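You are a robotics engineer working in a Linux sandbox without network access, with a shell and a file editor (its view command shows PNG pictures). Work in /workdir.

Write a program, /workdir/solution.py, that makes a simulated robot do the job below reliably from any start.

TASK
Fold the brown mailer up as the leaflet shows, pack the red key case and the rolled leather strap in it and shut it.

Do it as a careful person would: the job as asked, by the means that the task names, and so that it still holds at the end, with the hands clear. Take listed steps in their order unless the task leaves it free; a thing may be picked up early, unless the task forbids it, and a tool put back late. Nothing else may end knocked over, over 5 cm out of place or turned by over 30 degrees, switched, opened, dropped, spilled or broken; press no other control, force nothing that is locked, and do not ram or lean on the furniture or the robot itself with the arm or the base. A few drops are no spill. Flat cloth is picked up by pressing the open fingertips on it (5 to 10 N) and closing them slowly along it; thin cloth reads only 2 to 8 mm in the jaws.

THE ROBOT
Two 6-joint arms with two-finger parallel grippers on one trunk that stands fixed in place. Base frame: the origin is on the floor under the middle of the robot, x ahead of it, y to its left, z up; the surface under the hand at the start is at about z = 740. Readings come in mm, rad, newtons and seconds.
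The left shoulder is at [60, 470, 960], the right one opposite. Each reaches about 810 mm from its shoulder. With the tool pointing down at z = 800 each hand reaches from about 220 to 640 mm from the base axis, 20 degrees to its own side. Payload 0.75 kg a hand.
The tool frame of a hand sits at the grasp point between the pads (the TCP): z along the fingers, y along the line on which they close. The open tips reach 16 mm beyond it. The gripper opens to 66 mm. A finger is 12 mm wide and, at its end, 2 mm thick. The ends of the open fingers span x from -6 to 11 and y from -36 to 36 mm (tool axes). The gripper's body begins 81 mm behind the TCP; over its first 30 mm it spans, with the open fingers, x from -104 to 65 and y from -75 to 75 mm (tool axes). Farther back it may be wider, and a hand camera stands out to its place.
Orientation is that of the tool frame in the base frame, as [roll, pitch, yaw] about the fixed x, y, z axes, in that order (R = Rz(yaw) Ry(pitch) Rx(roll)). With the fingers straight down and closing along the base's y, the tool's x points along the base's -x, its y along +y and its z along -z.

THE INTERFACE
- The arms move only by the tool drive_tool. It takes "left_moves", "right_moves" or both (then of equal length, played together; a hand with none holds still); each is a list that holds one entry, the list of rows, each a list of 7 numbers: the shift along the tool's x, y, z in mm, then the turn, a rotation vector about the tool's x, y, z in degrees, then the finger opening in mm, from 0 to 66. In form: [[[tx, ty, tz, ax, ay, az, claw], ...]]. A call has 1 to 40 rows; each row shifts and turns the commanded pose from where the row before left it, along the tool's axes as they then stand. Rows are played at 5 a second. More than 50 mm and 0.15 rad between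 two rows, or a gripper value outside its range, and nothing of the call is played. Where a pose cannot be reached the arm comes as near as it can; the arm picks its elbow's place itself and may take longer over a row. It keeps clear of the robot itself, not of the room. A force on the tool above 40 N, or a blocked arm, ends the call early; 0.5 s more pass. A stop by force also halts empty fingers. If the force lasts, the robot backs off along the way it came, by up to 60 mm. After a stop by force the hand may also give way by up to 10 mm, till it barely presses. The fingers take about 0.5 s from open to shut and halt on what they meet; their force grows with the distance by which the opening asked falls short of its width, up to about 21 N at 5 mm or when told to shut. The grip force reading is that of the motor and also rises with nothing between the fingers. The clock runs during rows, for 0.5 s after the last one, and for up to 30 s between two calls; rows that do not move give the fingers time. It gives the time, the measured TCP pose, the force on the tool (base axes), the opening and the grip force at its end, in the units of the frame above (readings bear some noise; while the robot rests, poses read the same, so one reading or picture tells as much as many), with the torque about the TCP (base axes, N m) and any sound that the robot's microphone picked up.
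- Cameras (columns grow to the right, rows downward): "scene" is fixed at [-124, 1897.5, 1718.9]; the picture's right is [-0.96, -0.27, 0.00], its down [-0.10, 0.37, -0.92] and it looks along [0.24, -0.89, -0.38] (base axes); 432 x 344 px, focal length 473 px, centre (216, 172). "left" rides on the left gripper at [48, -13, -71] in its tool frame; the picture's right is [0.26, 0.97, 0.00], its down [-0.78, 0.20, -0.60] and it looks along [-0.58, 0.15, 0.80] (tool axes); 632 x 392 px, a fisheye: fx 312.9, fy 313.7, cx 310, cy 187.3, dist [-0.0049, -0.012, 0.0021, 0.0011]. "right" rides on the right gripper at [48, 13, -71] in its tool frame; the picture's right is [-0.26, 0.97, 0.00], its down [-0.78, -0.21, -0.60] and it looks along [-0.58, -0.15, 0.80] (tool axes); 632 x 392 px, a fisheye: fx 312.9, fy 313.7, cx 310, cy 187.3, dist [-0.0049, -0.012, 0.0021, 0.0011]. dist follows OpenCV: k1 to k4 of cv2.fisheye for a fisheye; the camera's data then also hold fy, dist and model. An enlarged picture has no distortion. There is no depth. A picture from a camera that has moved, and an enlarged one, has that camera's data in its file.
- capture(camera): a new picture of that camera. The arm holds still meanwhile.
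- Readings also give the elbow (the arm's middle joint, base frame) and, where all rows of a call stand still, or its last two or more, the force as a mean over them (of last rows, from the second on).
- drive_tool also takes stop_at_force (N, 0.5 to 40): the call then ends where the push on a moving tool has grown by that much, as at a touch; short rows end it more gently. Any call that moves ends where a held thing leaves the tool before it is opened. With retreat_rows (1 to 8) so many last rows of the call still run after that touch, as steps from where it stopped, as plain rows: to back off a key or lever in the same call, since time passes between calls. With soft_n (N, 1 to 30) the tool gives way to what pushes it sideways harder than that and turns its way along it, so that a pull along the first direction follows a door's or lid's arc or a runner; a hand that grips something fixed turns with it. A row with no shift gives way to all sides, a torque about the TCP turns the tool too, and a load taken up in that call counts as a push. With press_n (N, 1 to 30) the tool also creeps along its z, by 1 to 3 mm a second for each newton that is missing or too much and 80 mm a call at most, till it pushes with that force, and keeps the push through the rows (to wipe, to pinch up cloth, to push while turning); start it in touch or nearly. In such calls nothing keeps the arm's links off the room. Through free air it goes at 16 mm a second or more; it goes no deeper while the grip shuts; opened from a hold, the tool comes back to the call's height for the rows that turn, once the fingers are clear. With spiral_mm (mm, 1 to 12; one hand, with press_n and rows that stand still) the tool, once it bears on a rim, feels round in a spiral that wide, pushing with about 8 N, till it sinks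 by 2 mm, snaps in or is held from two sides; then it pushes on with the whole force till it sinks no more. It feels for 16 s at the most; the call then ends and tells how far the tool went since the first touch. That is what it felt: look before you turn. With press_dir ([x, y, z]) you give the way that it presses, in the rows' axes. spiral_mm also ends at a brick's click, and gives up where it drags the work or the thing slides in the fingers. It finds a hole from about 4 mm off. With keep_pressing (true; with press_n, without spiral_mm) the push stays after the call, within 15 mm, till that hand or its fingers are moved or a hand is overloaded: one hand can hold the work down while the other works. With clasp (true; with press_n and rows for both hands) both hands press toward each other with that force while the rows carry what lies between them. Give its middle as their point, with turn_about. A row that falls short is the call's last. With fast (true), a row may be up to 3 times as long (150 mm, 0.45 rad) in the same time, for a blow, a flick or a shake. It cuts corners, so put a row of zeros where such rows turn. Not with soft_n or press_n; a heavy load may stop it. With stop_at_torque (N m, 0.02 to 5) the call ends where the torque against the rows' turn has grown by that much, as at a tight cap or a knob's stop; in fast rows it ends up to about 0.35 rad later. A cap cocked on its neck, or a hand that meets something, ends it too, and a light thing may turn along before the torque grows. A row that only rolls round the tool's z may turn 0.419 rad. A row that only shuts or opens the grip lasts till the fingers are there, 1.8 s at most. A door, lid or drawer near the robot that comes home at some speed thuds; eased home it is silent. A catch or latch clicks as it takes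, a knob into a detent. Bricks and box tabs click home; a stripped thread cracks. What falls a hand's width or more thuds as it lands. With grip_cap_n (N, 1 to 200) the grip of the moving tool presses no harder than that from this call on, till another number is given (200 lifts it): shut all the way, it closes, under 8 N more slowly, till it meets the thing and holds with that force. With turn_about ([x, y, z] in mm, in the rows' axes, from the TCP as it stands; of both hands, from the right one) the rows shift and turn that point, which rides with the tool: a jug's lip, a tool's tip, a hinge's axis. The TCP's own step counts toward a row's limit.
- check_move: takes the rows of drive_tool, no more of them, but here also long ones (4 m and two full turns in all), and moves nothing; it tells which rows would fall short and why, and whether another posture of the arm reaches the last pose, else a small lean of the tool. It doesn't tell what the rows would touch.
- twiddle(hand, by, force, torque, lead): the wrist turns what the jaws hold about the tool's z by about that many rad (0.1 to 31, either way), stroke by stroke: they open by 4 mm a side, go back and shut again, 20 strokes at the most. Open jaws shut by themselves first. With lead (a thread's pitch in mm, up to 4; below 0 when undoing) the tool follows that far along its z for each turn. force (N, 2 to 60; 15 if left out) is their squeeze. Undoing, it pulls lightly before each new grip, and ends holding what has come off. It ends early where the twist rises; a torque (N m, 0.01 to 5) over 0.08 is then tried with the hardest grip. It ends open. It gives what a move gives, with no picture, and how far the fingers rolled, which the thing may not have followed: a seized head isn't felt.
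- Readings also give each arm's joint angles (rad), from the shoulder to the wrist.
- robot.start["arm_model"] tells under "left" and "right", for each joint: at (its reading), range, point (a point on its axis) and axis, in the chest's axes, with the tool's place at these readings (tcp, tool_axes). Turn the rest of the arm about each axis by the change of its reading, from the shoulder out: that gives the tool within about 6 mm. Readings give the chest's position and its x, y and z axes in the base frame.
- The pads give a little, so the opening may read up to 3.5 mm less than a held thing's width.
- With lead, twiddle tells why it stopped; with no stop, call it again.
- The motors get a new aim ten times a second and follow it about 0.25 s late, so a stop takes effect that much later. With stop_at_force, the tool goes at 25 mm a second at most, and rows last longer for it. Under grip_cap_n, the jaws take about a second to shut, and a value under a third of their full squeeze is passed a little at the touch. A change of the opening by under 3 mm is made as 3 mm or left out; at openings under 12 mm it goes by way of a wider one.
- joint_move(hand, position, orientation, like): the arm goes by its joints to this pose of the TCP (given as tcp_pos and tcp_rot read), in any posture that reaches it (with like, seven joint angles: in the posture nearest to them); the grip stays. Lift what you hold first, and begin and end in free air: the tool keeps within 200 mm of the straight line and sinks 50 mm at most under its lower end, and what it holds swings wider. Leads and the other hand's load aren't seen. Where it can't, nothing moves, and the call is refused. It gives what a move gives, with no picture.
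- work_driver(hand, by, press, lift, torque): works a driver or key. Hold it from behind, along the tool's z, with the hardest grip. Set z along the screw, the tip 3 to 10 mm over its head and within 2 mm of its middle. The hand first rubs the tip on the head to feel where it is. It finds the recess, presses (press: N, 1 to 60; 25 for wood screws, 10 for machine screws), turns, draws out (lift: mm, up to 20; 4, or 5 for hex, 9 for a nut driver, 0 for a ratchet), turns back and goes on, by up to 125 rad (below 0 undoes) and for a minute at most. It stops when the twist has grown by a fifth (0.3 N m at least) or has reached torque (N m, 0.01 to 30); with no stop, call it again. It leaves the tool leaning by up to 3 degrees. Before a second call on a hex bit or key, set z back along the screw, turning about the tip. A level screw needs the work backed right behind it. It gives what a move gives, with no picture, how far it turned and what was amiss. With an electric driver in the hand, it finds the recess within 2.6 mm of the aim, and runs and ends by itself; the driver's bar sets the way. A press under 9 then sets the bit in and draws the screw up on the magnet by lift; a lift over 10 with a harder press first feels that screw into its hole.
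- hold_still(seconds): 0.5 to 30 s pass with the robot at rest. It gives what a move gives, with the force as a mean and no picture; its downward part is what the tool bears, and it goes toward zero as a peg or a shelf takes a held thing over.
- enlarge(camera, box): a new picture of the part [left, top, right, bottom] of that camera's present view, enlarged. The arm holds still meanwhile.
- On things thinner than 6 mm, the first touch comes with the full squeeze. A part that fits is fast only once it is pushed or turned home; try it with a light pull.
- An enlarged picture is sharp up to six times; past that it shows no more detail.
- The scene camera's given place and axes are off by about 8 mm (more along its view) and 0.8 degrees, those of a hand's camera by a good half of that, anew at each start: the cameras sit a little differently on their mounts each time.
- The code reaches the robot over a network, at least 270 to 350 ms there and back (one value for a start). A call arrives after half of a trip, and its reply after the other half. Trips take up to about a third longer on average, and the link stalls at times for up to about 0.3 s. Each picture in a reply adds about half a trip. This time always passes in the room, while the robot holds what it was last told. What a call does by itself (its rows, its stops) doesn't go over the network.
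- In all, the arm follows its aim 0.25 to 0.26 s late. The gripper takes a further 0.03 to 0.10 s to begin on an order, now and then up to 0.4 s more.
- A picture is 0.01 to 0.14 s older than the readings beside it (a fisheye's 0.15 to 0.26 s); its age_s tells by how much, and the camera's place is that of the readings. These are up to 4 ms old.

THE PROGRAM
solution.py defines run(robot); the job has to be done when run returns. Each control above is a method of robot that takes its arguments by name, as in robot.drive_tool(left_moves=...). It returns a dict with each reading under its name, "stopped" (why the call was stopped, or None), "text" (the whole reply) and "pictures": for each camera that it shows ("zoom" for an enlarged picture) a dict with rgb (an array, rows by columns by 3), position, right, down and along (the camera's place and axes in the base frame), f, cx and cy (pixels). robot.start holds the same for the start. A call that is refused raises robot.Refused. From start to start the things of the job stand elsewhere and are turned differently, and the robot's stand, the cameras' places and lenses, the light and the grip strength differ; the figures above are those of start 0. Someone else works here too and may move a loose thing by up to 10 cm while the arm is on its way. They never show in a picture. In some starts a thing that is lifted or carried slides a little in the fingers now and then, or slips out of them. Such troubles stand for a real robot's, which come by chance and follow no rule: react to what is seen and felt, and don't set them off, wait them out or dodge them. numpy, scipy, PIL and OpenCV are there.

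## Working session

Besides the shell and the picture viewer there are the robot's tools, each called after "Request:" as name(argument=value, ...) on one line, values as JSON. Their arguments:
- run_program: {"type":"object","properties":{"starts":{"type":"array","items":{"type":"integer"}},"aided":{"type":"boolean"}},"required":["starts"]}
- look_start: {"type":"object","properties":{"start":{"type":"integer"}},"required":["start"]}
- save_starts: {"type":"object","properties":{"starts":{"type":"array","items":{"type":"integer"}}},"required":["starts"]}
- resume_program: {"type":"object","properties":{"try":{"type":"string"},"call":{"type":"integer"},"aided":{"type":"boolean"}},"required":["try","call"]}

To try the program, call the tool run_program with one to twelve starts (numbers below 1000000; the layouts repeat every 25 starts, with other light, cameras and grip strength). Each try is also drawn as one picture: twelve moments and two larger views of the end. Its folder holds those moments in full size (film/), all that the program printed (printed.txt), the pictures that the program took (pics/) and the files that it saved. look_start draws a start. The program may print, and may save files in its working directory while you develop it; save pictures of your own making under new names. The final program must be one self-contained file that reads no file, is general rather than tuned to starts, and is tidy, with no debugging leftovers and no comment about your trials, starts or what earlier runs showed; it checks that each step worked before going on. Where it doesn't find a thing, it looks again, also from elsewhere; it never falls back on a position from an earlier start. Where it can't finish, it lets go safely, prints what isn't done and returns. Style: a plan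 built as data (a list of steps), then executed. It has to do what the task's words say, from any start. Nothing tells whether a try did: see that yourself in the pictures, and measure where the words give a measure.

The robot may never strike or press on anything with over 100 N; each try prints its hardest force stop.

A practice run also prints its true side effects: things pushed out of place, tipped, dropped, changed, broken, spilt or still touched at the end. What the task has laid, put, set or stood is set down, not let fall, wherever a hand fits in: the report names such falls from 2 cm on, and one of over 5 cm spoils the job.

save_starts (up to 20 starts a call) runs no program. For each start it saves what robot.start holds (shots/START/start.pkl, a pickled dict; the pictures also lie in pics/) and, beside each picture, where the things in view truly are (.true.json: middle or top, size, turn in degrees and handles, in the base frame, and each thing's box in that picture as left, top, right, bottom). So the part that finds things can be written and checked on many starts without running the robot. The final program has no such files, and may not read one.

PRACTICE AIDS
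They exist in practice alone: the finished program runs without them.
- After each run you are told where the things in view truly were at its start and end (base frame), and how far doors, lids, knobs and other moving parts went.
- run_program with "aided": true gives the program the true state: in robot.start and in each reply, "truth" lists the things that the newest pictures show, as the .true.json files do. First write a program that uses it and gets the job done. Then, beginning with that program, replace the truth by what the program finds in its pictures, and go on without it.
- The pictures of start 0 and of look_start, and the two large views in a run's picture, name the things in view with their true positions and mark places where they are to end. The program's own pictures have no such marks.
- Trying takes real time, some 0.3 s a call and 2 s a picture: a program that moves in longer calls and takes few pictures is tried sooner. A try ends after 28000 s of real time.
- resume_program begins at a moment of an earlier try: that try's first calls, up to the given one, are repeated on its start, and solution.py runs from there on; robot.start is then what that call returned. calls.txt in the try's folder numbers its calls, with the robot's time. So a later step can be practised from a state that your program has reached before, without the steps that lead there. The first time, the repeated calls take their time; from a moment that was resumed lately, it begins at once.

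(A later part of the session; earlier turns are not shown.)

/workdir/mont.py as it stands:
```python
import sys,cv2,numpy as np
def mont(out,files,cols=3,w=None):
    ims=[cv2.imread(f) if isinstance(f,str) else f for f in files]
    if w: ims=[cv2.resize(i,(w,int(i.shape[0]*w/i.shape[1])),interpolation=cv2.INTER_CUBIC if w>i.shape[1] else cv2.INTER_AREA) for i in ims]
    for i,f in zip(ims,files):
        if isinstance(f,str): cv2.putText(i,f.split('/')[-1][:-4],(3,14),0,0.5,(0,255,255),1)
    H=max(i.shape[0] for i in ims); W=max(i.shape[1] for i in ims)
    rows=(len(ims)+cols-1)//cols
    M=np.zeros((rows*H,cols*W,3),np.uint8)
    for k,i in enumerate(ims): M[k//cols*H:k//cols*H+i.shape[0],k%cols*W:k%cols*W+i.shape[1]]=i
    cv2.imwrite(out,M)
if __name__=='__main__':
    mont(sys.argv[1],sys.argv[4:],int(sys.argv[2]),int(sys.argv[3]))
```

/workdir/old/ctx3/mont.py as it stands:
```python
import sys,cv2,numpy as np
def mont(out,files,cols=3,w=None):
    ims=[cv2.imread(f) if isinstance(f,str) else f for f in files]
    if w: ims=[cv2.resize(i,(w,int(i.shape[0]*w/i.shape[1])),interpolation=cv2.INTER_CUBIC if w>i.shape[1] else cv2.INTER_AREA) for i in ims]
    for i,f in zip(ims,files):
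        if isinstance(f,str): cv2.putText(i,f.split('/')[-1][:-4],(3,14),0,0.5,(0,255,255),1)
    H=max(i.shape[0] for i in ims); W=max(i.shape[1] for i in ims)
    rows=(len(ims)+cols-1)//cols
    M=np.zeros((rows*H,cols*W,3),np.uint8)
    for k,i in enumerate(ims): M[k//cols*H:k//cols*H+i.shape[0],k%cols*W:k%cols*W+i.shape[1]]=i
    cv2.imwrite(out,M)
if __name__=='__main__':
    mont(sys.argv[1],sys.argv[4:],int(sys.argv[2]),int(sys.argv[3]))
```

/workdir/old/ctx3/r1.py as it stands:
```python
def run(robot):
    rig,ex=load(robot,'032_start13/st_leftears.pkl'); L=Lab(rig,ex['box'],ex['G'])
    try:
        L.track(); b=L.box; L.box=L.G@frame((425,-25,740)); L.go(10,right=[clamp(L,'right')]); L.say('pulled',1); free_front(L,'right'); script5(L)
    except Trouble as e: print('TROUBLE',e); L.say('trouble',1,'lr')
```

```bash
cd /workdir && cat core.py model.py
```

```text
import itertools
import re
from typing import Callable, NamedTuple

import cv2
import numpy as np
from scipy.optimize import least_squares
from scipy.spatial.transform import Rotation as Rot

TABLE = 740.0                      # height of the work top
HANDS = ('left', 'right')
SIDE = {'left': 1, 'right': -1}
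OTHER = {'left': 'right', 'right': 'left'}
TIP = 16.0                         # the fingertips' reach beyond the TCP


class Trouble(Exception):
    """A step did not work, and could not be put right."""


# ---------------------------------------------------------------- geometry

def cos(deg):
    return np.cos(np.radians(deg))


def sin(deg):
    return np.sin(np.radians(deg))


def rx(deg):
    c, s = cos(deg), sin(deg)
    return np.array([[1, 0, 0], [0, c, -s], [0, s, c]])


def ry(deg):
    c, s = cos(deg), sin(deg)
    return np.array([[c, 0, s], [0, 1, 0], [-s, 0, c]])


def rz(deg):
    c, s = cos(deg), sin(deg)
    return np.array([[c, -s, 0], [s, c, 0], [0, 0, 1]])


def turn(vec):
    """Rotation matrix of a rotation vector in degrees."""
    return Rot.from_rotvec(vec, degrees=True).as_matrix()


def turn_of(R):
    """Rotation vector in degrees of a rotation matrix."""
    return Rot.from_matrix(R).as_rotvec(degrees=True)


def frame(pos=(0, 0, 0), R=np.eye(3)):
    T = np.eye(4)
    T[:3, :3], T[:3, 3] = R, pos
    return T


def inv(T):
    return frame(-T[:3, :3].T @ T[:3, 3], T[:3, :3].T)


def carry(T, points):
    return np.asarray(points, float) @ T[:3, :3].T + T[:3, 3]


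def between(A, B, t):
    return frame(A[:3, 3] + t * (B[:3, 3] - A[:3, 3]), A[:3, :3] @ turn(t * turn_of(A[:3, :3].T @ B[:3, :3])))


def strides(A, B, pace):
    """In how many rows a hand goes from one pose to another, at this pace in mm a row."""
    angle = np.linalg.norm(turn_of(A[:3, :3].T @ B[:3, :3]))
    return int(np.ceil(max(1, np.linalg.norm((B - A)[:3, 3]) / pace, angle / min(6.5, pace / 2)) - 1e-6))


def portions(n):
    return np.arange(1, n + 1) / n


def heading(T):
    return np.degrees(np.arctan2(T[1, 0], T[0, 0]))


def wrap(deg, period=360):
    return (deg + period / 2) % period - period / 2


def aim(azimuth, tilt, spin=0):
    """Tool axes: fingers tilted from straight down towards an azimuth; spin 0 has the hand camera underneath."""
    return rz(azimuth) @ ry(-tilt) @ rz(spin) @ np.diag([-1.0, 1.0, -1.0])


# ---------------------------------------------------------------- the arms

class Arm:
    """One arm: its kinematics, the errors of its readings and the pose that it was last told.

    All poses are those of the point between the fingertips, with the tool's axes."""
    FLANGE = np.array([[0.0, 0, 1], [0, 1, 0], [-1, 0, 0]])
    MOTORS = np.eye(6) + np.outer(np.eye(6)[2], np.eye(6)[1])       # the forearm dips with the upper arm's lean

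    def __init__(self, hand, start):
        self.hand = hand
        model = start['arm_model'][hand]
        points = np.array(model['point'], float)
        self.shoulder = points[1] + start['chest position']
        self.upper = np.linalg.norm(points[3] - points[1])
        self.fore = np.linalg.norm(points[5] - points[3])
        self.wrist = np.linalg.norm(model['tcp'] - points[5]) + TIP
        self.offsets = np.zeros(6)          # true joint angles less read ones, degrees
        self.shift = np.zeros(3)            # true place of the shoulder less the read one
        self.mount = np.zeros(6)            # the camera's shift (mm) and turn (degrees) on its mount
        axes = Rot.from_matrix(np.array(model['tool_axes']).T).as_matrix()
        self.told = frame(np.add(model['tcp'], start['chest position']) + TIP * axes[:, 2], axes)
        self.joints = self.solve(self.told, self.posture(start))
        self.drift = np.zeros(6)            # which way each motor last turned, -1 to 1
        self.trim = np.zeros(6)             # what has to be added to the motors' aim to get them there
        self.aimed = self.joints
        self.goal = self.told
        self.width = float(start[hand + '_width'])

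    def read(self, reply):
        R = Rot.from_euler('xyz', reply[self.hand + '_tcp_rot']).as_matrix()
        return frame(reply[self.hand + '_tcp_pos'] + TIP * R[:, 2], R)

    def posture(self, reply):
        j = np.degrees(reply[self.hand + '_joint angles'])
        return np.array([0, 0, 0, -SIDE[self.hand] * j[4], j[5], -SIDE[self.hand] * j[6]])

    def place(self, q):
        """Pose at joint angles: waist, upper arm's lean, forearm's dip, and the wrist's roll, pitch and roll."""
        waist = rz(q[0])
        fore = waist @ ry(q[2])
        R = fore @ rx(q[3]) @ ry(q[4]) @ rx(q[5]) @ self.FLANGE
        return frame(self.shoulder + self.upper * (waist @ ry(q[1]))[:, 2] + self.fore * fore[:, 0]
                     + self.wrist * R[:, 2], R)

    def stretch(self, T):
        return np.linalg.norm(T[:3, 3] - self.wrist * T[:3, 2] - self.shoulder)

    def solve(self, T, near):
        """Joint angles at a pose, in the wrist posture nearest to the given angles."""
        w = T[:3, 3] - self.wrist * T[:3, 2] - self.shoulder
        a, b = self.upper, self.fore
        d = min(np.linalg.norm(w), a + b - 1e-3)
        waist = np.degrees(np.arctan2(w[1], w[0]))
        rise = np.degrees(np.arctan2(w[2], np.hypot(w[0], w[1])))
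        lean = 90 - rise - np.degrees(np.arccos((a * a + d * d - b * b) / (2 * a * d)))
        dip = np.degrees(np.arccos((b * b + d * d - a * a) / (2 * b * d))) - rise
        M = (rz(waist) @ ry(dip)).T @ T[:3, :3] @ self.FLANGE.T
        roll, pitch, spin = np.degrees([np.arctan2(M[1, 0], -M[2, 0]), np.arccos(np.clip(M[0, 0], -1, 1)),
                                        np.arctan2(M[0, 1], M[0, 2])])
        both = [np.array([waist, lean, dip, roll, pitch, spin]),
                np.array([waist, lean, dip, roll + 180, -pitch, spin + 180])]
        for q in both:
            q[3:] = near[3:] + wrap(q[3:] - near[3:])
        return min(both, key=lambda q: np.abs(q - near)[3:].sum())

    @staticmethod
    def margin(q):
        """By how many degrees joint angles lie within the arm's ranges, short of a straight elbow."""
        elbow = 90 + q[2] - q[1]
        return min(79 - q[1], elbow - 16, 160 - elbow, 174 - abs(q[3]), q[4] + 102, 123 - q[4], 174 - abs(q[5]))

    def true(self, T):
        """Where the hand truly is when it reads T."""
        return frame(self.shift) @ self.place(self.solve(T, self.joints) + self.offsets)

    def reach(self, T, near):
        """The joint readings at which the hand truly is at T."""
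        return self.solve(frame(-self.shift) @ T, near + self.offsets) - self.offsets

    def posture_for(self, poses):
        """The joint readings at the first of these poses from which the arm gets through all of them most easily."""
        dense = [between(A, B, t) for A, B in zip(poses, poses[1:]) for t in portions(strides(A, B, 40))]
        nears = itertools.product([0], [0], [0], (-120, 0, 120), (-60, 60), (-120, 0, 120))
        firsts = {tuple(q.round()): q for q in (self.reach(poses[0], np.array(near, float)) for near in nears)}
        choices = []
        for first in firsts.values():
            way = [first]
            for T in dense if self.margin(first) > 0 else []:
                way.append(self.reach(T, way[-1]))
            effort = np.abs(first - self.joints)[3:].sum() / 4 + 20 * (first[4] * self.joints[4] < 0)
            choices.append((40 * min(4, *map(self.margin, way)) - effort, first))
        return max(choices, key=lambda c: c[0])[1]

    def swing(self, start, end, t):
        """Joint readings part of the way between two sets: the wrist turns evenly, and the fingertips go straight."""
        q = start + t * (end - start)
        tip = (1 - t) * self.place(start)[:3, 3] + t * self.place(end)[:3, 3]
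        for _ in range(6):
            here = self.place(q)[:3, 3]
            rates = np.column_stack([self.place(q + step)[:3, 3] - here for step in np.eye(6)[:3]])
            q[:3] += np.clip(np.linalg.solve(rates, tip - here), -10, 10)
        return q

    def small_step(self, p, q):
        step = inv(self.place(p)) @ self.place(q)
        return np.linalg.norm(step[:3, 3]) < 36 and np.linalg.norm(turn_of(step[:3, :3])) < 7 and np.abs(q - p).max() < 12

    def approach(self, stop):
        """Three even steps from here to a stop."""
        return [(self.joints + t * (stop[0] - self.joints), stop[1]) for t in (1 / 3, 2 / 3, 1)]

    def row_to(self, joints, width):
        """The row that takes the arm to these readings, against its sag and its friction."""
        T = self.place(joints)
        lever = np.linalg.norm((T[:3, 3] - 150 * T[:3, 2] - self.shoulder)[:2])
        forearm = lever - self.upper * np.sin(np.radians(joints[1]))
        outward = T[:2, 2] @ rz(joints[0])[:2, 0]
        sag = np.array([0, 0.0017 * (lever - 430), 0.0021 * (forearm - 250), 0, -0.46 * outward, 0])
        slack = np.array([0.15, 0.16 + 0.0013 * lever, 0.4, 0.14, 0.14, 0.14])
        aimed = joints + self.MOTORS @ (self.trim - sag)
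        self.drift = np.clip(self.drift + np.linalg.solve(self.MOTORS, aimed - self.aimed) / 0.1, -1, 1)
        told = self.place(aimed + self.MOTORS @ (slack * self.drift))
        back = frame((0, 0, -TIP))
        step = inv(self.told @ back) @ told @ back
        self.told, self.aimed, self.joints, self.width = told, aimed, joints, float(width)
        return [*map(float, step[:3, 3]), *map(float, turn_of(step[:3, :3])), self.width]


class Rig:
    """The robot, driven by true poses."""

    def __init__(self, robot):
        self.robot = robot
        self.reply = robot.start
        self.clicks = 0
        self.arms = {h: Arm(h, robot.start) for h in HANDS}

    def where(self, hand):
        arm = self.arms[hand]
        return arm.true(arm.read(self.reply))

    def follow(self, paths, pace=25.0, rest=1):
        """Takes the hands along their paths, lists of (pose, opening) that are played together."""
        stops = {h: [(self.arms[h].joints, self.arms[h].width)] for h in paths}
        last = {h: self.arms[h].goal for h in paths}
        for k in range(max(map(len, paths.values()))):
            legs = {h: (last[h], *path[min(k, len(path) - 1)]) for h, path in paths.items()}
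            n = max(strides(A, B, pace) for A, B, _ in legs.values())
            for h, (A, B, width) in legs.items():
                for t in portions(n):
                    stops[h].append((self.arms[h].reach(between(A, B, t), stops[h][-1][0]), width))
                last[h] = B
        self.play({h: s[1:] for h, s in stops.items()}, rest)

    def travel(self, paths):
        """Takes the hands straight to the start of their paths, in a posture that suits the whole of them."""
        ends = {h: self.arms[h].posture_for([T for T, _ in path]) for h, path in paths.items()}
        for n in (1, 2, 4, 6, 9, 13, 18, 25, 34, 46, 62, 85):
            ways = {h: [self.arms[h].swing(self.arms[h].joints, end, i / n) for i in range(n + 1)] for h, end in ends.items()}
            if all(self.arms[h].small_step(p, q) for h, way in ways.items() for p, q in zip(way, way[1:])):
                break
        self.play({h: [(q, paths[h][0][1]) for q in way[1:]] for h, way in ways.items()}, 1)

    def play(self, stops, rest):
        """Drives the arms through lists of (joint readings, opening)."""
        for h, way in stops.items():
            for joints, _ in way:
                if Arm.margin(joints) < 0:
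                    raise Trouble('the %s hand cannot reach %s, joints %s' % (h, self.arms[h].place(joints)[:3, 3].round(), joints.round()))
        while any(stops.values()):
            count = 40 - rest
            rows = {h: [self.arms[h].row_to(*stop) for stop in way[:count]] for h, way in stops.items()}
            self.reply = self.robot.drive_tool(**{h + '_moves': [r + [[0.0] * 6 + r[-1][6:]] * rest] for h, r in rows.items()})
            self.clicks += sum(line.count('click') for line in self.reply['text'].split('\n') if line.startswith('heard'))
            why = self.reply['stopped'] or ('out of reach' if 'out of reach' in self.reply['text'] else None)
            if why:
                for h in stops:
                    self.resync(h)
                row = re.search(r'row (\d+).*left the tool', self.reply['text'])
                if not row:
                    raise Trouble('the arm was stopped: ' + why)
                count = min(int(row.group(1)), *map(len, rows.values())) - 1
                stops = {h: self.arms[h].approach(way[count]) + way[count + 1:] for h, way in stops.items()}
            else:
                stops = {h: way[count:] for h, way in stops.items()}
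        for h, arm in self.arms.items():
            arm.goal = frame(arm.shift) @ arm.place(arm.joints + arm.offsets)

    def learn(self, hands, gain=0.4):
        """Takes note of how far hands that stand in free air are off their goal."""
        for h in hands:
            arm = self.arms[h]
            miss = np.linalg.solve(arm.MOTORS, arm.joints - arm.solve(arm.read(self.reply), arm.joints))
            if abs(arm.joints[4]) < 25:
                miss[3] = miss[5] = 0
            arm.trim = np.clip(arm.trim + gain * miss, -1.5, 1.5)

    def true_up(self, *hands):
        """Corrects hands that stand in free air until they read their goal."""
        for _ in range(3):
            off = [h for h in hands if np.linalg.norm((self.where(h) - self.arms[h].goal)[:3, 3]) > 1.5]
            self.learn(off, 0.7)
            if off:
                self.follow({h: [(self.arms[h].goal, self.arms[h].width)] for h in off})

    def resync(self, hand):
        arm = self.arms[hand]
        arm.told = arm.read(self.reply)
        arm.aimed = arm.joints = arm.solve(arm.told, arm.posture(self.reply))
        arm.goal, arm.drift = arm.true(arm.told), np.zeros(6)

    def picture(self, hand):
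        return View(self.robot.capture(camera=hand)['pictures'][hand], self.arms[hand])


# ---------------------------------------------------------------- the mailer

def mirrored(outline):
    return outline + [(u, -v) for u, v in outline[::-1]]


def blank():
    """The panels of the flat blank: parent, a point of the crease, the way outward from it, and the outline (u, v)."""
    panels = {'floor': (None, (0, 0), (1, 0), mirrored([(-54, 88.3), (54, 88.3)])),
              'front': ('floor', (-54, 0), (-1, 0), mirrored([(-106, 0.1), (-109.2, 7.8), (-117, 11), (-117, 86), (-54, 86)])),
              'back': ('floor', (54, 0), (1, 0), mirrored([(54, 86), (117.1, 86)])),
              'lid': ('back', (117.1, 0), (1, 0), mirrored([(117.1, 78), (222.5, 78)])),
              'flap': ('lid', (221.4, 0), (1, 0), mirrored([(221.4, 72.5), (259, 72.5), (266.7, 71), (273.1, 66.6),
                                                          (277.5, 60.2), (279, 52.5)]))}
    ear = [(57.5, 85), (57.5, 131), (61, 135), (99.5, 135), (113, 110), (115.5, 85)]
    halves = {'front ear': ('front', 85, [(-u, v) for u, v in ear]),
              'back ear': ('back', 85, ear),
              'wing': ('lid', 77.3, [(119.5, 77.3), (123, 92), (126, 98), (137, 112), (150, 123), (165, 131.5),
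                                     (197, 131.5), (215.5, 77.3)]),
              'outer': ('floor', 88.3, [(-55.3, 88.3), (-55.3, 152.5), (55.3, 152.5), (55.3, 88.3)]),
              'top': ('outer', 151.3, [(-51, 151.3), (-51, 158.1), (51, 158.1), (51, 151.3)]),
              'inner': ('top', 158.1, [(-51, 158.1), (-48.5, 219.8), (48.5, 219.8), (51, 158.1)])}
    for hand, s in SIDE.items():
        for name, (parent, crease, outline) in halves.items():
            parent = hand + ' ' + parent if parent in halves else parent
            panels[hand + ' ' + name] = (parent, (0, s * crease), (0, s), [(u, s * v) for u, v in outline])
    return panels


PANELS = blank()
CARD = 3.0                         # the card's thickness


def folded(angles):
    """Where each panel of the flat blank goes, in the mailer's frame, at these crease angles."""
    moved = {'floor': np.eye(4)}
    for name, (parent, crease, outward, _) in list(PANELS.items())[1:]:
        pivot = frame((*crease, CARD / 2))
        bend = frame(R=turn(angles.get(name, 0) * np.array([outward[1], -outward[0], 0])))
        moved[name] = moved[parent] @ pivot @ bend @ inv(pivot)
    return moved
```

```bash
cd /workdir && cat job0.py dev.py r1.py mk.sh
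```

```text
# ---------------------------------------------------------------- doing it

MIRROR = np.diag([1.0, -1, 1, 1])


def placed(base, hand, path):
    M = MIRROR if hand == 'left' else np.eye(4)
    return [(base @ M @ T @ M, opening) for T, opening in path]


def watch_post(hand):
    """Where a hand waits, and from where it sees the whole mailer."""
    return look_pose('right', np.array([10.0, 0, 30]), 350, aim(68, 30)), 66


class Doer:
    def __init__(self, rig):
        self.rig = rig
        self.frames = {}

    def perform(self, moves):
        for k, move in enumerate(moves):
            if isinstance(move, Look):
                self.glance(move.hands)
                continue
            if move.kind == 'travel':
                self.rig.travel({h: self.ahead(h, moves[k:]) for h in move.paths})
            else:
                self.rig.follow({h: placed(self.frames[move.on], h, path) for h, path in move.paths.items()}, move.pace)
            if move.kind == 'exact':
                self.rig.true_up(*move.paths)
            self.done(k, move)
            for hand in move.paths if move.holds else ():
                opening = self.rig.reply[hand + '_width']
                if not move.holds[0] <= opening <= move.holds[1]:
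                    raise Trouble('the %s jaws read %.1f mm' % (hand, opening))

    def ahead(self, hand, moves):
        """A hand's stops up to its next travel."""
        own = [move for move in moves if isinstance(move, Move) and hand in move.paths]
        own = own[:1] + list(itertools.takewhile(lambda move: move.kind != 'travel', own[1:]))
        return [at for move in own for at in placed(self.frames[move.on], hand, move.paths[hand])]

    def stand_back(self):
        self.perform([Move({h: [watch_post(h)] for h in HANDS}, kind='travel')])

import pickle, time, os, json
np.set_printoptions(precision=1, suppress=True, linewidth=220)
SHORT = lambda n: n.replace('brown mailer ', '').replace('right ', 'R').replace('left ', 'L').replace(' wall', '').replace(' ear', 'E').replace('lid wing', 'wing').replace('wall top', 'top').replace('tuck ', '')
def log(s): open('log.txt', 'a').write(s + '\n')
class Spy:
    def __init__(s, robot, n=0):
        s._r, s.n, s.start, s.Refused, s.truth = robot, n, robot.start, robot.Refused, robot.start.get('truth')
    def __getattr__(s, k):
        f = getattr(s._r, k)
        def g(**a):
            r = f(**a); s.n += 1; s.truth = r.get('truth', s.truth)
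            odd = [l for l in r['text'].split('\n') if not l.startswith(('t:', 'left_', 'right_', 'chest', 'left joints', 'right joints', 'taken')) and 'times; it has' not in l and l.strip()]
            if odd: log('  TEXT %d %s' % (s.n, odd))
            return r
        return g
def tbox(rig):
    T = {t['name']: t for t in rig.robot.truth or []}
    return T
LAST = {}
def changed(k, x):
    c = np.abs(x - LAST.get(k, 0)).max() > 1.2
    if c: LAST[k] = x
    return c
def tell(rig, tag='', box=None, hands=HANDS):
    T = tbox(rig); m = T.get('brown mailer')
    s = '[%d %.0fs] %s ' % (rig.robot.n, rig.reply['t'], tag)
    if m and box is not None: s += 'box(%d %d %d)y%dt%d ' % (m['centre'][0], m['centre'][1], m['centre'][2] - 741, m['yaw'] + 90, m['tilt'])
    s += ' '.join('%s=%d' % (SHORT(k), round(T[k]['now'])) for k in sorted(T) if 'now' in T[k] and SHORT(k) not in ('back','front') and changed(k, T[k]['now']))
    s += ''.join(' %s%s y%d t%d' % (k[-5:], carry(inv(box), T[k]['centre']).round(), T[k]['yaw'], T[k]['tilt']) for k in ('red key case', 'rolled leather strap') if k in T and box is not None and changed(k, np.r_[T[k]['centre'], T[k]['yaw']]))
    for wall, part in (('back', 'back ear'), ('front', 'front ear'), ('lid', 'lid wing')):
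        for k, t in T.items():
            if k.endswith(part) and box is not None:
                ax = box[:3, :3].T @ np.array(t['axis']) * (1 if 'left' in k else -1)
                a = np.degrees(np.arctan2(ax[2], -ax[0]) if wall != 'front' else np.arctan2(-ax[2], ax[0])); a = np.degrees(np.arctan2(ax[2] * (-1 if wall == 'front' else 1), ax[0]))
                if changed(wall, a): s += ' %s~%d' % (wall, round(a))
                break
    for h in hands:
        W = rig.where(h); g = rig.arms[h].goal; B = inv(box) if box is not None else np.eye(4)
        I = lambda v: ' '.join('%d' % round(x) for x in v)
        s += ' |%s e(%s) F(%s) w%s' % (h[0], I(B[:3, :3] @ (W - g)[:3, 3]), I(B[:3, :3] @ rig.reply[h + '_ft_force']), rig.reply[h + '_width'])
    log(s)
def snap(rig, P=None, half=170):
    c = rig.scene; P = np.array(P if P is not None else (370, 0, 790.)); d = P - c['position']
    q = np.array([c['cx'] + c['f'] * (d @ c['right']) / (d @ c['along']), c['cy'] + c['f'] * (d @ c['down']) / (d @ c['along'])]); s = half * c['f'] / np.linalg.norm(d)
    return rig.robot.enlarge(camera='scene', box=[int(max(0, q[0] - s * 1.25)), int(max(0, q[1] - s)), int(min(432, q[0] + s * 1.25)), int(min(344, q[1] + s))])
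def save(rig, tag, **extra):
    d = dict(arms={h: dict(a.__dict__) for h, a in rig.arms.items()}, n=rig.robot.n, scene=rig.scene, reply={k: v for k, v in rig.reply.items() if k != 'pictures'}, extra=extra)
    pickle.dump(d, open('st_%s.pkl' % tag, 'wb')); print('saved', tag, 'at call', rig.robot.n)
def fresh(robot):
    rig = Rig(Spy(robot)); rig.scene = {k: v for k, v in robot.start['pictures']['scene'].items() if k != 'rgb'}
    return rig
def load(robot, path):
    d = pickle.load(open('/workdir/runs/' + path, 'rb'))
    rig = Rig.__new__(Rig); rig.robot = Spy(robot, d['n']); rig.reply = d['reply']; rig.scene = d['scene']; rig.arms = {}; rig.clicks = 0
    for h in HANDS:
        rig.arms[h] = Arm.__new__(Arm); rig.arms[h].drift = np.zeros(6); rig.arms[h].trim = np.zeros(6); rig.arms[h].__dict__.update(d['arms'][h])
    return rig, d['extra']
def truebox(rig, box0=None, first=None):
    """box pose from truth, in the calibrated gauge"""
    T = tbox(rig); m = T['brown mailer']
    ax = [np.array(t['axis']) * (1 if 'left' in k else -1) for k, t in T.items() if k.endswith('outer wall')]
    yaw = m['yaw'] + 90
    return frame([*m['centre'][:2], 740], rz(yaw))
class Lab(Doer):
    def __init__(s, rig, G): Doer.__init__(s, rig); s.G = G; s.show = (); s.name = ''; s.track()
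    def track(s, goal=None):
        s.frames['mailer'] = s.G @ truebox(s.rig); s.frames['goal'] = s.frames['mailer'] if goal is None else s.G @ goal
        for th, n in ((CASE, 'red key case'), (STRAP, 'rolled leather strap')):
            t = tbox(s.rig).get(n)
            if t: s.frames[th.name] = s.G @ frame((*t['centre'][:2], 740), rz(0 if th is STRAP else wrap(t['yaw'] + 70, 180) - 70))
    def done(s, k, move):
        if k in s.show: snap(s.rig, carry(s.frames['mailer'], (10, 0, 70)), 150)
        tell(s.rig, '%s %d%s' % (s.name, k, move.kind[0]), s.frames['mailer'], list(move.paths))
    def step(s, name, moves, goal=None, show=()):
        s.name = name; s.track(goal); s.show = show; s.perform(moves); s.show = (0,); s.name += '_end'; s.track(); s.stand_back(); [s.rig.picture(h) for h in HANDS]; save(s.rig, name, G=s.G)
def ang(rig, short):
    for k, t in tbox(rig).items():
        if SHORT(k) == short: return t['now']
def tipzoom(rig, hand, y=0, half=55):
    X = carry(inv(camera_mount(hand)), (0, y, 0)); r = np.hypot(X[0], X[1]); a = np.arctan2(r, X[2])
    c = np.array([310 + 313 * X[0] * a / r, 187 + 313 * X[1] * a / r])
    return rig.robot.enlarge(camera=hand, box=[int(c[0] - half), int(c[1] - half * .65), int(c[0] + half), int(c[1] + half * .65)])
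def run(robot):
    rig,ex=load(robot,'045_start13/st_pull.pkl'); L=Lab(rig,ex['G'])
    try:
        L.step('lroll',roll_side('left',77),show=(23,29))
        L.step('rroll',roll_side('right',88),show=(23,29))
        for th in (CASE,STRAP):
            L.step(th.hand+'pack',[Move({th.hand:[jaws_on(th,0,0,70,66)]},kind='travel',on=th.name)]+pick_up(th)+put_in(th),show=(3,8))
        L.step('flap',crease_flap('left',88),show=(9,))
        L.step('twist',twist_wings(88),frame((385,-25,740)),show=(4,))
        L.step('squeeze',squeeze_wings(88),show=(2,3))
        L.step('shut',shut_lid('right',88),show=(3,4,5,6,7,8,9,11))
    except Trouble as e: print('TROUBLE',e); L.show=(0,); L.done(0,Move(both([])))
#!/bin/bash
cd /workdir; cat core.py model.py vis.py moves.py job0.py dev.py "$@" > solution.py; python3 -c "import solution"
```

```bash
cd /workdir && cat vis.py && ls runs/046_start13 runs/046_start13/pics && ls runs | tail -15
```

```text
# ---------------------------------------------------------------- pictures

def camera_mount(hand):
    s = SIDE[hand]
    right, along = np.array([0.2564 * s, 0.9666, 0]), np.array([-0.5767, 0.153 * s, 0.8025])
    R = Rot.from_matrix(np.column_stack([right, np.cross(along, right), along])).as_matrix()
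    return frame((48, -12.7 * s, -71.3 - TIP), R)


class View:
    """A picture of a hand camera."""

    def __init__(self, picture, arm):
        self.lens = picture
        self.arm = arm
        axes = np.column_stack([picture[k] for k in ('right', 'down', 'along')])
        read = frame(picture['position'], Rot.from_matrix(axes).as_matrix()) @ inv(camera_mount(arm.hand))
        self.joints = arm.solve(read, arm.joints)
        self.rgb = cv2.GaussianBlur(picture['rgb'].astype(np.float32), (0, 0), 0.7)
        self.light = self.rgb.mean(-1)
        dark = cv2.morphologyEx((self.light < 58).astype(np.uint8), cv2.MORPH_OPEN, np.ones((5, 5)))
        self.hidden = cv2.dilate(dark, np.ones((5, 5))) > 0
        self.warm = np.where(self.hidden, np.nan, self.rgb[..., 0] - self.rgb[..., 2])
        self.card = np.clip((self.warm / (self.light + 10) - 0.1) * 6, -1, 1)
        self.mount = camera_mount(arm.hand)

    def pose(self, errors=None):
        """The camera's true pose, given the arm's errors."""
        e = np.r_[self.arm.offsets, self.arm.shift, self.arm.mount] if errors is None else errors
        return frame(e[6:9]) @ self.arm.place(self.joints + e[:6]) @ self.mount @ frame(e[9:12], turn(e[12:]))

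    def pixels(self, X):
        """Projects points given in the camera's frame."""
        c = self.lens
        r = np.hypot(X[..., 0], X[..., 1]) + 1e-9
        a = np.arctan2(r, X[..., 2])
        s = a * np.polyval([*c['dist'][::-1], 1], a * a) / r
        return np.stack([c['cx'] + c['f'] * X[..., 0] * s, c['cy'] + c['fy'] * X[..., 1] * s], -1)


def sample(image, pixels):
    flat = pixels.reshape(-1, pixels.shape[-2], 2).astype(np.float32)
    out = cv2.remap(image, flat[..., 0], flat[..., 1], cv2.INTER_LINEAR, borderValue=[np.nan] * 3)
    return out.reshape(pixels.shape[:-1] + image.shape[2:])


def look_pose(hand, target, distance, R):
    """The hand's pose, with axes R, that shows the target just above the fingertips in its picture."""
    mount = camera_mount(hand)
    ray = mount[:3, :3] @ [0, -0.2, 0.98]
    return frame(target - R @ (mount[:3, 3] + distance * ray), R)


# ---------------------------------------------------------------- the flat blank

RIM = [[(-106, 0), (-107.5, 5.5), (-111.5, 9.5), (-117, 11), (-117, 86), (-115.5, 86), (-113, 110), (-99.5, 135),
        (-61, 135)],
       [(-55.3, 137), (-55.3, 152.5), (-51, 152.5), (-48.5, 219.8), (-39, 219.8)], [(-18, 219.8), (18, 219.8)],
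       [(39, 219.8), (48.5, 219.8), (51, 152.5), (55.3, 152.5), (55.3, 137)],
       [(61, 135), (99.5, 135), (113, 110), (115, 92)],
       [(123, 92), (126, 98), (137, 112), (150, 123), (165, 131.5), (197, 131.5), (215.5, 78), (222.5, 78),
        (222.5, 72.5), (259, 72.5), (266.7, 71), (273.1, 66.6), (277.5, 60.2), (279, 52.5), (279, 0)]]


def rim_points():
    points, normals = [], []
    for line in RIM:
        for a, b in zip(np.array(line[:-1], float), np.array(line[1:], float)):
            length = np.linalg.norm(b - a)
            n, t = max(1, int(length / 5)), (b - a) / length
            for p in a + np.outer((np.arange(n) + 0.5) / n, b - a):
                for s in (1, -1):
                    points.append([p[0], s * p[1], 3])
                    normals.append([-t[1], s * t[0], 0])
    return np.array(points), np.array(normals)


RIM_POINTS, RIM_NORMALS = rim_points()


def rim_score(view, T, margin):
    """How well the blank at pose(s) T in the camera's frame has card just inside its rim and none outside."""
    def at(points):
        return sample(view.card, view.pixels(np.einsum('...ij,pj->...pi', T[..., :3, :3], points) + T[..., None, :3, 3]))
    inside = at(RIM_POINTS - margin * RIM_NORMALS)
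    return np.nansum(inside - at(RIM_POINTS + margin * RIM_NORMALS), -1) + 0.3 * np.nansum(inside, -1)


def search_blank(view):
    """The blank's rough pose in the base frame."""
    eye = inv(view.pose())
    best = frame((350, -50, TABLE))
    for reach, stride, swing, notch, margin in ((190, 15, 72, 8, 14), (20, 5, 8, 2, 7)):
        shifts = np.arange(-reach, reach + 1, stride)
        found = []
        for yaw in heading(best) + np.arange(-swing, swing + 1, notch):
            poses = np.array([frame(best[:3, 3] + (x, y, 0), rz(yaw)) for x in shifts for y in shifts])
            scores = rim_score(view, eye @ poses, margin)
            found.append((scores.max(), poses[scores.argmax()]))
        best = max(found, key=lambda f: f[0])[1]
    return best


def fit_blank(view, guess, swing):
    """The flat blank's pose in the camera's frame, from its rim; None if the picture doesn't show it."""
    T = inv(view.pose()) @ guess
    angles = np.arange(-swing, swing + 0.1)
    poses = np.array([frame(R=turn((a, b, c))) @ T for a in angles for b in angles for c in (-swing / 2, 0, swing / 2)])
    T = poses[rim_score(view, poses, 4).argmax()]
    along = np.cross(RIM_NORMALS, [0, 0, 1])
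    for radius in (14, 10, 6, 4, 3, 3):
        here = view.pixels(carry(T, RIM_POINTS))
        normal = (view.pixels(carry(T, RIM_POINTS + along)) - here) @ [[0, 1], [-1, 0]]
        outward = view.pixels(carry(T, RIM_POINTS + RIM_NORMALS)) - here
        normal *= (np.sign((normal * outward).sum(1)) / np.linalg.norm(normal, axis=1))[:, None]
        spots = np.arange(-radius - 1, radius + 1.1, 0.5)
        profile = sample(view.warm, here[:, None] + spots[None, :, None] * normal[:, None])
        drop, spots = profile[:, :-4] - profile[:, 4:], spots[2:-2]
        seen = ~np.isnan(drop).any(1)
        drop = np.nan_to_num(drop)
        weight = np.clip(drop - 0.6 * drop.max(1)[:, None], 0, None) * (abs(spots - spots[drop.argmax(1)][:, None]) < 2.1)
        edge = here + ((weight @ spots) / (weight.sum(1) + 1e-9))[:, None] * normal
        good = seen & (drop.max(1) > 8)
        if good.sum() < 40:
            return None

        def misses(x):
            moved = frame(x[:3], turn(x[3:] / 5)) @ T
            return ((view.pixels(carry(moved, RIM_POINTS[good])) - edge[good]) * normal[good]).sum(1)
        fit = least_squares(misses, np.zeros(6), loss='cauchy', f_scale=max(0.6, radius / 6))
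        T = frame(fit.x[:3], turn(fit.x[3:] / 5)) @ T
    return T if (abs(fit.fun) < 1).sum() > max(40, 0.7 * seen.sum()) else None


def calibrate(arms, sightings, box):
    """Fits the arms' errors and the blank's pose to sightings (view, blank in the camera's frame)."""
    spread = np.array([0.7, 0.7, 0.7, 3, 3, 3, 8, 4, 4, 4, 4, 4, 0.4, 0.4, 0.4])

    def unpack(x):
        return (frame(box[:3, 3] + (x[0], x[1], 0), rz(heading(box) + x[2])),
                {h: x[3 + 15 * k:18 + 15 * k] for k, h in enumerate(HANDS)})

    def misses(x):
        pose, errors = unpack(x)
        out = [errors[h] / spread for h in HANDS]
        for view, seen in sightings:
            model = inv(view.pose(errors[view.arm.hand])) @ pose
            middle = carry(inv(seen), (0, 0, 0.8 * np.linalg.norm(seen[:3, 3])))
            out += [(carry(model, middle) - carry(seen, middle)) / 0.5, turn_of(model[:3, :3] @ seen[:3, :3].T) / 0.15]
        return np.concatenate(out)
    x = np.concatenate([np.zeros(3)] + [np.r_[arms[h].offsets, arms[h].shift, arms[h].mount] for h in HANDS])
    fit = least_squares(misses, x, loss='soft_l1', f_scale=3)
    pose, errors = unpack(fit.x)
    for h in HANDS:
        arms[h].offsets, arms[h].shift, arms[h].mount = np.split(errors[h], [6, 9])
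        arms[h].goal = arms[h].true(arms[h].place(arms[h].joints))
    return pose, np.sqrt(np.mean(fit.fun[30:] ** 2))


# Views of the blank: azimuth from the arm's own, tilt, spin, distance, and the point looked at (u, v to the hand's side)
SURVEY = [(0, 0, 0, 300, (50, 30)), (0, 5, 75, 260, (50, 60)), (0, 30, 80, 240, (60, 60)), (35, 30, 60, 230, (60, 60)),
          (30, 25, -10, 230, (20, 50)), (0, 28, -70, 230, (40, 60)), (-35, 30, -70, 240, (40, 60)),
          (0, -5, -50, 230, (40, 110))]


def park_pose(hand):
    return frame((300, 300 * SIDE[hand], 950), aim(-40 * SIDE[hand], 0))


def survey(rig):
    """Finds the blank and learns the arms' errors from pictures of it."""
    rig.follow({h: [(park_pose(h), 66)] for h in HANDS}, pace=40)
    box, sightings = frame((350, -100, TABLE)), []
    for hand in ('right', 'left'):
        arm, s = rig.arms[hand], SIDE[hand]
        for k, (azimuth, tilt, spin, distance, (u, v)) in enumerate(SURVEY):
            target = carry(box, (u, s * v, 0))
            own = np.degrees(np.arctan2(*(target - arm.shoulder)[1::-1]))
            pose = look_pose(hand, target, distance, aim(own - s * azimuth, tilt, s * spin))
            while arm.stretch(pose) > 585:
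                pose[:2, 3] -= 5 * rz(own)[:2, 0]
            rig.follow({hand: [(pose, 66)]}, pace=40, rest=2)
            rig.learn([hand])
            view = rig.picture(hand)
            seen = fit_blank(view, search_blank(view) if k == 0 else box, 4 if k == 0 else 7)
            if seen is not None:
                sightings.append((view, seen))
                box, misfit = calibrate(rig.arms, sightings, box)
            else:
                print('no fit', hand, k)
        rig.follow({hand: [(park_pose(hand), 66)]}, pace=40)
    print('box', box[:3, 3], heading(box), 'misfit', misfit)
    for h in HANDS:
        print(h, rig.arms[h].offsets, rig.arms[h].shift, rig.arms[h].mount)
    return box, sightings
runs/046_start13:
calls.txt
film
film.png
log.txt
pics
printed.txt
solution.py
st_lroll.pkl

runs/046_start13/pics:
230_right.json
230_right.png
264_zoom.json
264_zoom.png
274_zoom.json
274_zoom.png
278_zoom.json
278_zoom.png
279_left.json
279_left.png
280_right.json
280_right.png
305_zoom.json
305_zoom.png
032_start13
033_start13
034_start13
035_start13
036_start13
037_start13
038_start13
039_start13
040_start13
041_start13
042_start13
043_start13
044_start13
045_start13
046_start13
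```

```bash
cd /workdir && cat runs/041_start13/log.txt | tail -40; echo; cat runs/043_start13/log.txt | head -30; echo; cat runs/045_start13/log.txt | tail -32
```

```text
[180 396s] pull 0p box(422 -26 1)y0t0 LbackE=96 LfrontE=95 RbackE=95 RfrontE=94  case[ -93. -402.    8.] y19 t0 strap[-68. 315.  11.] y-90 t0 back~78 front~89 lid~78 |r e(2 -1 2) F(9 6 -6) w2.0
[181 399s] pull 1p box(422 -26 0)y0t0  front~83 |r e(1 -1 2) F(7 4 -6) w30.0
[182 401s] pull 2p box(422 -26 0)y0t0  |r e(1 0 1) F(9 6 -3) w30.0
[184 409s] pull_end 0t box(422 -26 0)y0t0  |l e(3 2 3) F(8 -6 -2) w65.6 |r e(1 0 2) F(7 5 -2) w66.0
[187 414s] lroll 0t box(422 -26 0)y0t0  |r e(1 2 2) F(-7 -1 5) w50.0
[191 420s] lroll 1e box(422 -26 0)y0t0  |r e(-2 0 -1) F(10 2 -7) w50.0
[192 422s] lroll 2p box(422 -26 0)y0t0  |r e(1 1 2) F(-10 -3 5) w50.0
[193 424s] lroll 3p box(422 -27 1)y0t0  back~76 lid~77 |r e(1 1 2) F(-8 -3 4) w2.0
[194 426s] lroll 4p box(421 -27 1)y0t0 lid=2 back~90 lid~92 |r e(1 0 2) F(9 4 -6) w2.0
[195 432s] lroll 5t box(420 -28 1)y0t0  |l e(-2 1 2) F(-4 1 3) w59.6
[196 434s] lroll 6p box(421 -30 8)y0t5 Router=5 |r e(1 -1 2) F(1 1 4) w2.0
[200 439s] lroll 7e box(421 -30 8)y0t5  |l e(-2 0 -1) F(2 -1 1) w59.6
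[201 441s] lroll 8p box(421 -30 8)y0t5  |l e(-1 1 -2) F(-4 3 4) w59.6
[202 443s] lroll 9p box(421 -29 1)y0t0 Linner=2 Louter=6 Ltop=3 Router=1 |l e(-1 1 -3) F(3 0 -5) w60.0 |r e(1 -1 2) F(2 0 -5) w2.0
[203 447s] lroll 10p box(423 -31 1)y1t0 Linner=6 Louter=76 Ltop=7 |l e(3 3 -1) F(-6 8 1) w59.6
[204 450s] lroll 11p box(422 -30 1)y1t1 Linner=1 Louter=35 Ltop=1 |l e(-2 2 -2) F(9 -4 -5) w59.6
[205 452s] lroll 12t box(423 -30 2)y0t1  |l e(-3 1 -3) F(8 -4 -5) w29.6
[207 455s] lroll 13e box(423 -29 2)y0t1 Louter=41 front~81 |l e(-1 -1 0) F(-4 2 0) w39.6
[208 458s] lroll 14p box(423 -29 2)y0t1 Louter=87 Ltop=3 |l e(2 1 0) F(-6 5 3) w43.6
[209 459s] lroll 15p box(425 -32 2)y1t2 Linner=9 Louter=91 Ltop=12 |l e(6 5 1) F(-5 8 4) w43.6
[210 461s] lroll 16p box(426 -34 2)y1t1 LbackE=98 Linner=12 Ltop=44 |l e(8 7 1) F(-2 6 0) w43.6
[211 463s] lroll 17p box(425 -34 2)y1t1 Linner=9 Ltop=71 |l e(5 1 6) F(-4 6 6) w43.6
[212 465s] lroll 18p box(424 -33 2)y1t1 Linner=17 Ltop=87 |l e(3 -3 6) F(-3 7 5) w43.6
[213 467s] lroll 19p box(424 -33 2)y1t1 Linner=35 Ltop=90 |l e(2 -6 7) F(-4 8 6) w35.2
[214 468s] lroll 20p box(423 -33 3)y1t1 LbackE=96 Linner=54 front~84 |l e(3 -6 8) F(6 -10 -1) w24.4
  TEXT 215 ['stopped in row 2 (left hand): the held thing left the tool; the commanded pose is now the measured one']
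[216 472s] lroll 21p box(424 -34 2)y0t1 LbackE=91 LfrontE=90 Linner=78 Ltop=87 |l e(4 -7 9) F(-5 8 9) w14.8
[218 474s] lroll 22p box(423 -33 2)y0t1 LbackE=89 Linner=79 Louter=89 |l e(3 -8 9) F(5 -9 0) w14.4
[219 474s] lroll 0p box(423 -32 2)y0t1  |l e(3 -8 9) F(5 -9 0) w14.4 |r e(3 -3 5) F(0 0 -1) w2.0cat: runs/041_start13/log.txt: No such file or directory
cat: runs/043_start13/log.txt: No such file or directory
```

```bash
cd /workdir && cat runs/041_start13/printed.txt | cut -c1-220 | tail -40; echo; cat runs/043_start13/printed.txt | cut -c1-220| head -30; ls runs/041_start13 runs/041_start13/pics
```

```text
[196 427s] free box [459.0, -26.0, 741.0] 4.0 t0 Linner=1 Louter=37 Ltop=1 back~74 front~83 lid~74
[204 446s] lid box [457.0, -29.0, 742.0] 4.0 t0 Linner=1 Louter=37 Ltop=1 lid=1 back~92 front~82 lid~93 | r tip [ 48.2 -62.9  97.6] err [-0.8  0.1  1.2] F [12.2  2.8 -5.4] w 2.0
[210 455s] up box [456.0, -30.0, 742.0] 4.0 t0 Linner=2 Louter=88 Ltop=3 lid=2 back~91 front~82 lid~93 | l tip [  2.9 104.2  75.4] err [2.9 1.6 0.4] F [-5.9  5.5  3.4] w 43.6
[212 457s] fold box [458.0, -34.0, 742.0] 4.0 t0 Linner=10 Louter=91 Ltop=14 lid=2 back~91 front~82 lid~93 | l tip [ 7.6 88.6 75.5] err [7.6 5.1 0.8] F [-7.1  7.8  3.9] w 43.6
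[214 459s] fold box [458.0, -34.0, 742.0] 4.0 t0 Linner=12 Louter=91 Ltop=42 lid=2 back~91 front~82 lid~93 | l tip [ 8.3 77.4 68.9] err [8.3 5.9 2.4] F [-5.3  8.4  5. ] w 43.6
[216 462s] fold box [458.0, -35.0, 742.0] 4.0 t0 Linner=10 Louter=91 Ltop=70 lid=2 back~91 front~82 lid~93 | l tip [ 7.9 68.8 62.8] err [7.9 1.5 5.2] F [-4.8  7.5  4.5] w 43.6
[218 464s] fold box [458.0, -34.0, 742.0] 4.0 t0 Linner=14 Louter=90 Ltop=87 lid=2 back~91 front~83 lid~93 | l tip [ 6.9 65.9 57.9] err [ 6.9 -0.8  6.5] F [-5.4  9.5  3.3] w 40.8
[220 467s] fold box [458.0, -33.0, 742.0] 4.0 t0 Linner=45 Louter=90 Ltop=90 lid=2 back~91 front~84 lid~93 | l tip [ 5.5 68.6 44. ] err [ 5.5 -2.4  6. ] F [-5.1 10.5  5.5] w 34.4
[222 470s] fold box [458.0, -32.0, 742.0] 4.0 t0 Linner=69 Louter=89 Ltop=94 lid=2 back~91 front~85 lid~93 | l tip [ 3.3 76.5 30.3] err [ 3.3 -1.5  2.3] F [-2.8  6.4  4.2] w 21.6
[224 472s] fold box [458.0, -32.0, 742.0] 4.0 t0 Linner=82 Louter=89 Ltop=84 lid=2 back~91 front~83 lid~93 | l tip [ 3.2 77.8 30.5] err [ 3.2 -5.2  7.5] F [  6.  -10.8  -0.4] w 18.0
[226 474s] squeeze box [459.0, -33.0, 742.0] 4.0 t0 Linner=109 Louter=90 Ltop=71 lid=2 back~91 front~83 lid~93 | l tip [ 4.4 80.9 30.9] err [ 4.4 -4.1  8.9] F [  5.9 -10.9  -0.4] w 8.4
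saved leftsq at call 226
[229 479s] off box [457.0, -31.0, 742.0] 4.0 t1 Linner=103 Louter=90 Ltop=76 lid=2 back~92 front~83 lid~93
[233 485s] free box [457.0, -31.0, 741.0] 4.0 t0 Linner=102 Louter=90 Ltop=77 back~89 front~82 lid~89
saved leftroll at call 233

[239 498s] press box [457.0, -32.0, 741.0] 4.0 t0 Linner=100 Louter=90 Ltop=79 back~83 front~82 lid~83 | l tip [-6.  82.3 67.3] err [ 0.  -1.7  6.3] F [-1.6  2.1  8.6] w 43.6
  TEXT 240 ['heard: click, click']
[241 500s] press box [457.0, -32.0, 741.0] 4.0 t0 Linner=100 Louter=90 Ltop=80 back~86 front~86 lid~85 | l tip [-5.7 81.7 67.1] err [ 0.3 -2.3  9.1] F [-3.4  5.2 12.4] w 43.6
[243 502s] pressed box [457.0, -32.0, 741.0] 4.0 t0 Linner=100 Louter=90 Ltop=80 back~87 front~88 lid~87
{} ['stopped', 'text', 't', 'left_tcp_pos', 'left_tcp_rot', 'left_ft_force', 'left_wrist_torque', 'left_width', 'left_grasp_force', 'left_joint angles', 'left_elbow', 'right_tcp_pos', 'right_tcp_rot', 'right_ft_force', '
[251 515s] clamp box [457.0, -34.0, 742.0] 4.0 t0 Linner=100 Louter=90 Ltop=80 back~88 front~89 lid~88 | l tip [-54.   33.9  32.3] err [ 0.  -1.1  1.3] F [-4.9  5.8  4.2] w 2.0
[253 524s] pitch box [460.0, -33.0, 756.0] 4.0 t14 Linner=100 Louter=90 Ltop=80 Router=1 back~74 front~103 | l tip [-42.3  36.5  58.9] err [ 0.3  1.5 -0.2] F [-7.4  8.3  2.4] w 2.0
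[258 531s] under box [460.0, -33.0, 756.0] 4.0 t14 Linner=100 Louter=90 Ltop=80 Router=1 back~74 front~104 | r tip [ -34.7 -185.2   20.5] err [-1.7 -0.5 -0.7] F [-7.5 -1.8  3.1] w 60.0
[260 533s] down box [459.0, -34.0, 742.0] 5.0 t0 Linner=100 Louter=90 Ltop=80 Rinner=3 Router=7 Rtop=3 back~88 front~90 | l tip [-52.5  35.1  32.6] err [1.5 0.1 1.6] F [ 8.  -7.5 -3.4] w 2.0 | r tip [ -33.3 -185.2   28.3
[262 538s] lift box [458.0, -34.0, 742.0] 4.0 t0 Linner=100 Louter=90 Ltop=80 Rinner=6 Router=78 Rtop=7 back~88 front~90 lid~88 | r tip [-31.4 -77.6 124.9] err [ 1.6 -4.5 -1.8] F [-7.4 -5.6  0.8] w 60.0
[264 541s] rel box [457.0, -35.0, 742.0] 4.0 t0 Linner=100 Louter=90 Ltop=80 Rinner=1 Router=37 Rtop=1 back~88 front~90
saved rightlift at call 264
[270 550s] up box [457.0, -34.0, 743.0] 4.0 t0 Linner=100 Louter=90 Ltop=80 Rinner=2 Router=87 Rtop=2 back~88 front~90 lid~88 | r tip [   3.3 -106.3   74.3] err [ 3.3 -3.7 -0.7] F [-2.1 -2.2 -1.7] w 43.6
[272 553s] fold box [460.0, -31.0, 742.0] 6.0 t0 Linner=100 Louter=90 Ltop=80 Rinner=8 Router=90 Rtop=12 back~88 front~91 lid~87 | r tip [  6.8 -92.1  74. ] err [ 6.8 -8.5 -0.7] F [-0.6 -2.9 -4. ] w 43.6
[274 555s] fold box [461.0, -29.0, 742.0] 6.0 t1 Linner=100 Louter=90 Ltop=80 Rinner=11 Router=90 Rtop=37 back~88 front~91 lid~87 | r tip [  9.6 -82.8  67.8] err [  9.6 -11.3   1.3] F [ 0.  -3.6 -3.8] w 43.6
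[276 557s] fold box [460.0, -30.0, 742.0] 5.0 t0 Linner=100 Louter=90 Ltop=80 Rinner=9 Router=90 Rtop=75 back~88 front~90 lid~88 | r tip [  5.  -71.8  61. ] err [ 5.  -4.4  3.3] F [ 0.2 -1.7 -2.6] w 44.0
[278 560s] fold box [459.0, -31.0, 742.0] 5.0 t0 Linner=100 Louter=90 Ltop=80 Rinner=10 Router=90 Rtop=99 back~88 front~90 lid~88 | r tip [  3.2 -68.1  53. ] err [ 3.2 -1.4  1.6] F [-6.  -6.2  3.5] w 40.8
  TEXT 279 ['stopped in row 4 (right hand): the held thing left the tool; the commanded pose is now the measured one']
[281 564s] fold box [459.0, -30.0, 742.0] 5.0 t0 Linner=100 Louter=90 Ltop=80 Rinner=38 Router=90 Rtop=99 back~88 front~90 lid~88 | r tip [  3.4 -68.3  43.3] err [3.4 2.7 5.3] F [-5.5 -6.5  5.1] w 32.4
[283 566s] fold box [461.0, -29.0, 742.0] 5.0 t0 Linner=100 Louter=90 Ltop=80 Rinner=60 Router=90 Rtop=99 back~88 front~90 lid~88 | r tip [  5.7 -72.6  38.3] err [ 5.7  5.4 10.3] F [ 3.1  3.7 10. ] w 20.4
[285 568s] fold box [461.0, -28.0, 742.0] 5.0 t0 Linner=100 Louter=90 Ltop=80 Rinner=62 Router=90 Rtop=98 back~88 front~90 lid~88 | r tip [  6.  -73.   37.8] err [ 6.  10.  14.8] F [ 0.5  3.6 15.9] w 19.2
[287 570s] squeeze box [461.0, -28.0, 742.0] 5.0 t0 Linner=100 Louter=90 Ltop=80 Rinner=63 Router=89 Rtop=98 back~88 front~90 lid~88 | r tip [  5.9 -73.7  38. ] err [ 5.9 11.3 16. ] F [ 2.7  5.8 12.7] w 18.8
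saved rightsq at call 287
[290 575s] off box [458.0, -34.0, 743.0] 4.0 t1 Linner=100 Louter=90 Ltop=80 Rinner=35 Rtop=58 back~88 front~90 lid~88
[295 586s] press box [459.0, -32.0, 742.0] 4.0 t0 Linner=100 Louter=90 Ltop=80 Rinner=43 Router=50 Rtop=75 back~88 front~90 lid~88 | r tip [ -6.1 -83.3  65.2] err [-0.1  0.7  4.2] F [-3.7 -3.3 11. ] w 43.6
[297 587s] press box [459.0, -31.0, 742.0] 4.0 t0 Linner=100 Louter=90 Ltop=80 Rinner=43 Router=50 Rtop=75 back~88 front~90 lid~88 | r tip [ -5.4 -82.8  65.1] err [0.6 1.2 7.1] F [-4.2 -4.1 12.7] w 43.6
[299 590s] pressed box [459.0, -31.0, 742.0] 4.0 t0 Linner=100 Louter=90 Ltop=80 Rinner=35 Router=50 Rtop=58 back~88 front~90 lid~88
[302 596s] free box [459.0, -32.0, 741.0] 4.0 t0 Louter=90 Ltop=80 Rinner=35 Router=50 Rtop=58 back~88 front~90 lid~88
saved rolls at call 302
runs/041_start13:
calls.txt
film
film.png
pics
printed.txt
solution.py
st_leftroll.pkl
st_leftsq.pkl

runs/041_start13/pics:
238_zoom.json
238_zoom.png
250_zoom.json
250_zoom.png
256_zoom.json
256_zoom.png
258_zoom.json
258_zoom.png
260_zoom.json
260_zoom.png
262_zoom.json
262_zoom.png
264_zoom.json
264_zoom.png
267_zoom.json
267_zoom.png
269_zoom.json
269_zoom.png
271_zoom.json
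271_zoom.png
273_zoom.json
273_zoom.png
276_zoom.json
276_zoom.png
280_zoom.json
280_zoom.png
```

```bash
cd /workdir && python3 mont.py pics/m.png 3 520 runs/046_start13/pics/264_zoom.png runs/046_start13/pics/274_zoom.png runs/046_start13/pics/278_zoom.png runs/046_start13/pics/279_left.png runs/046_start13/pics/280_right.png runs/046_start13/pics/305_zoom.png; grep -n "def roll" -A45 old/ctx3/x1.py | head -120
```

```text
(no output)
```

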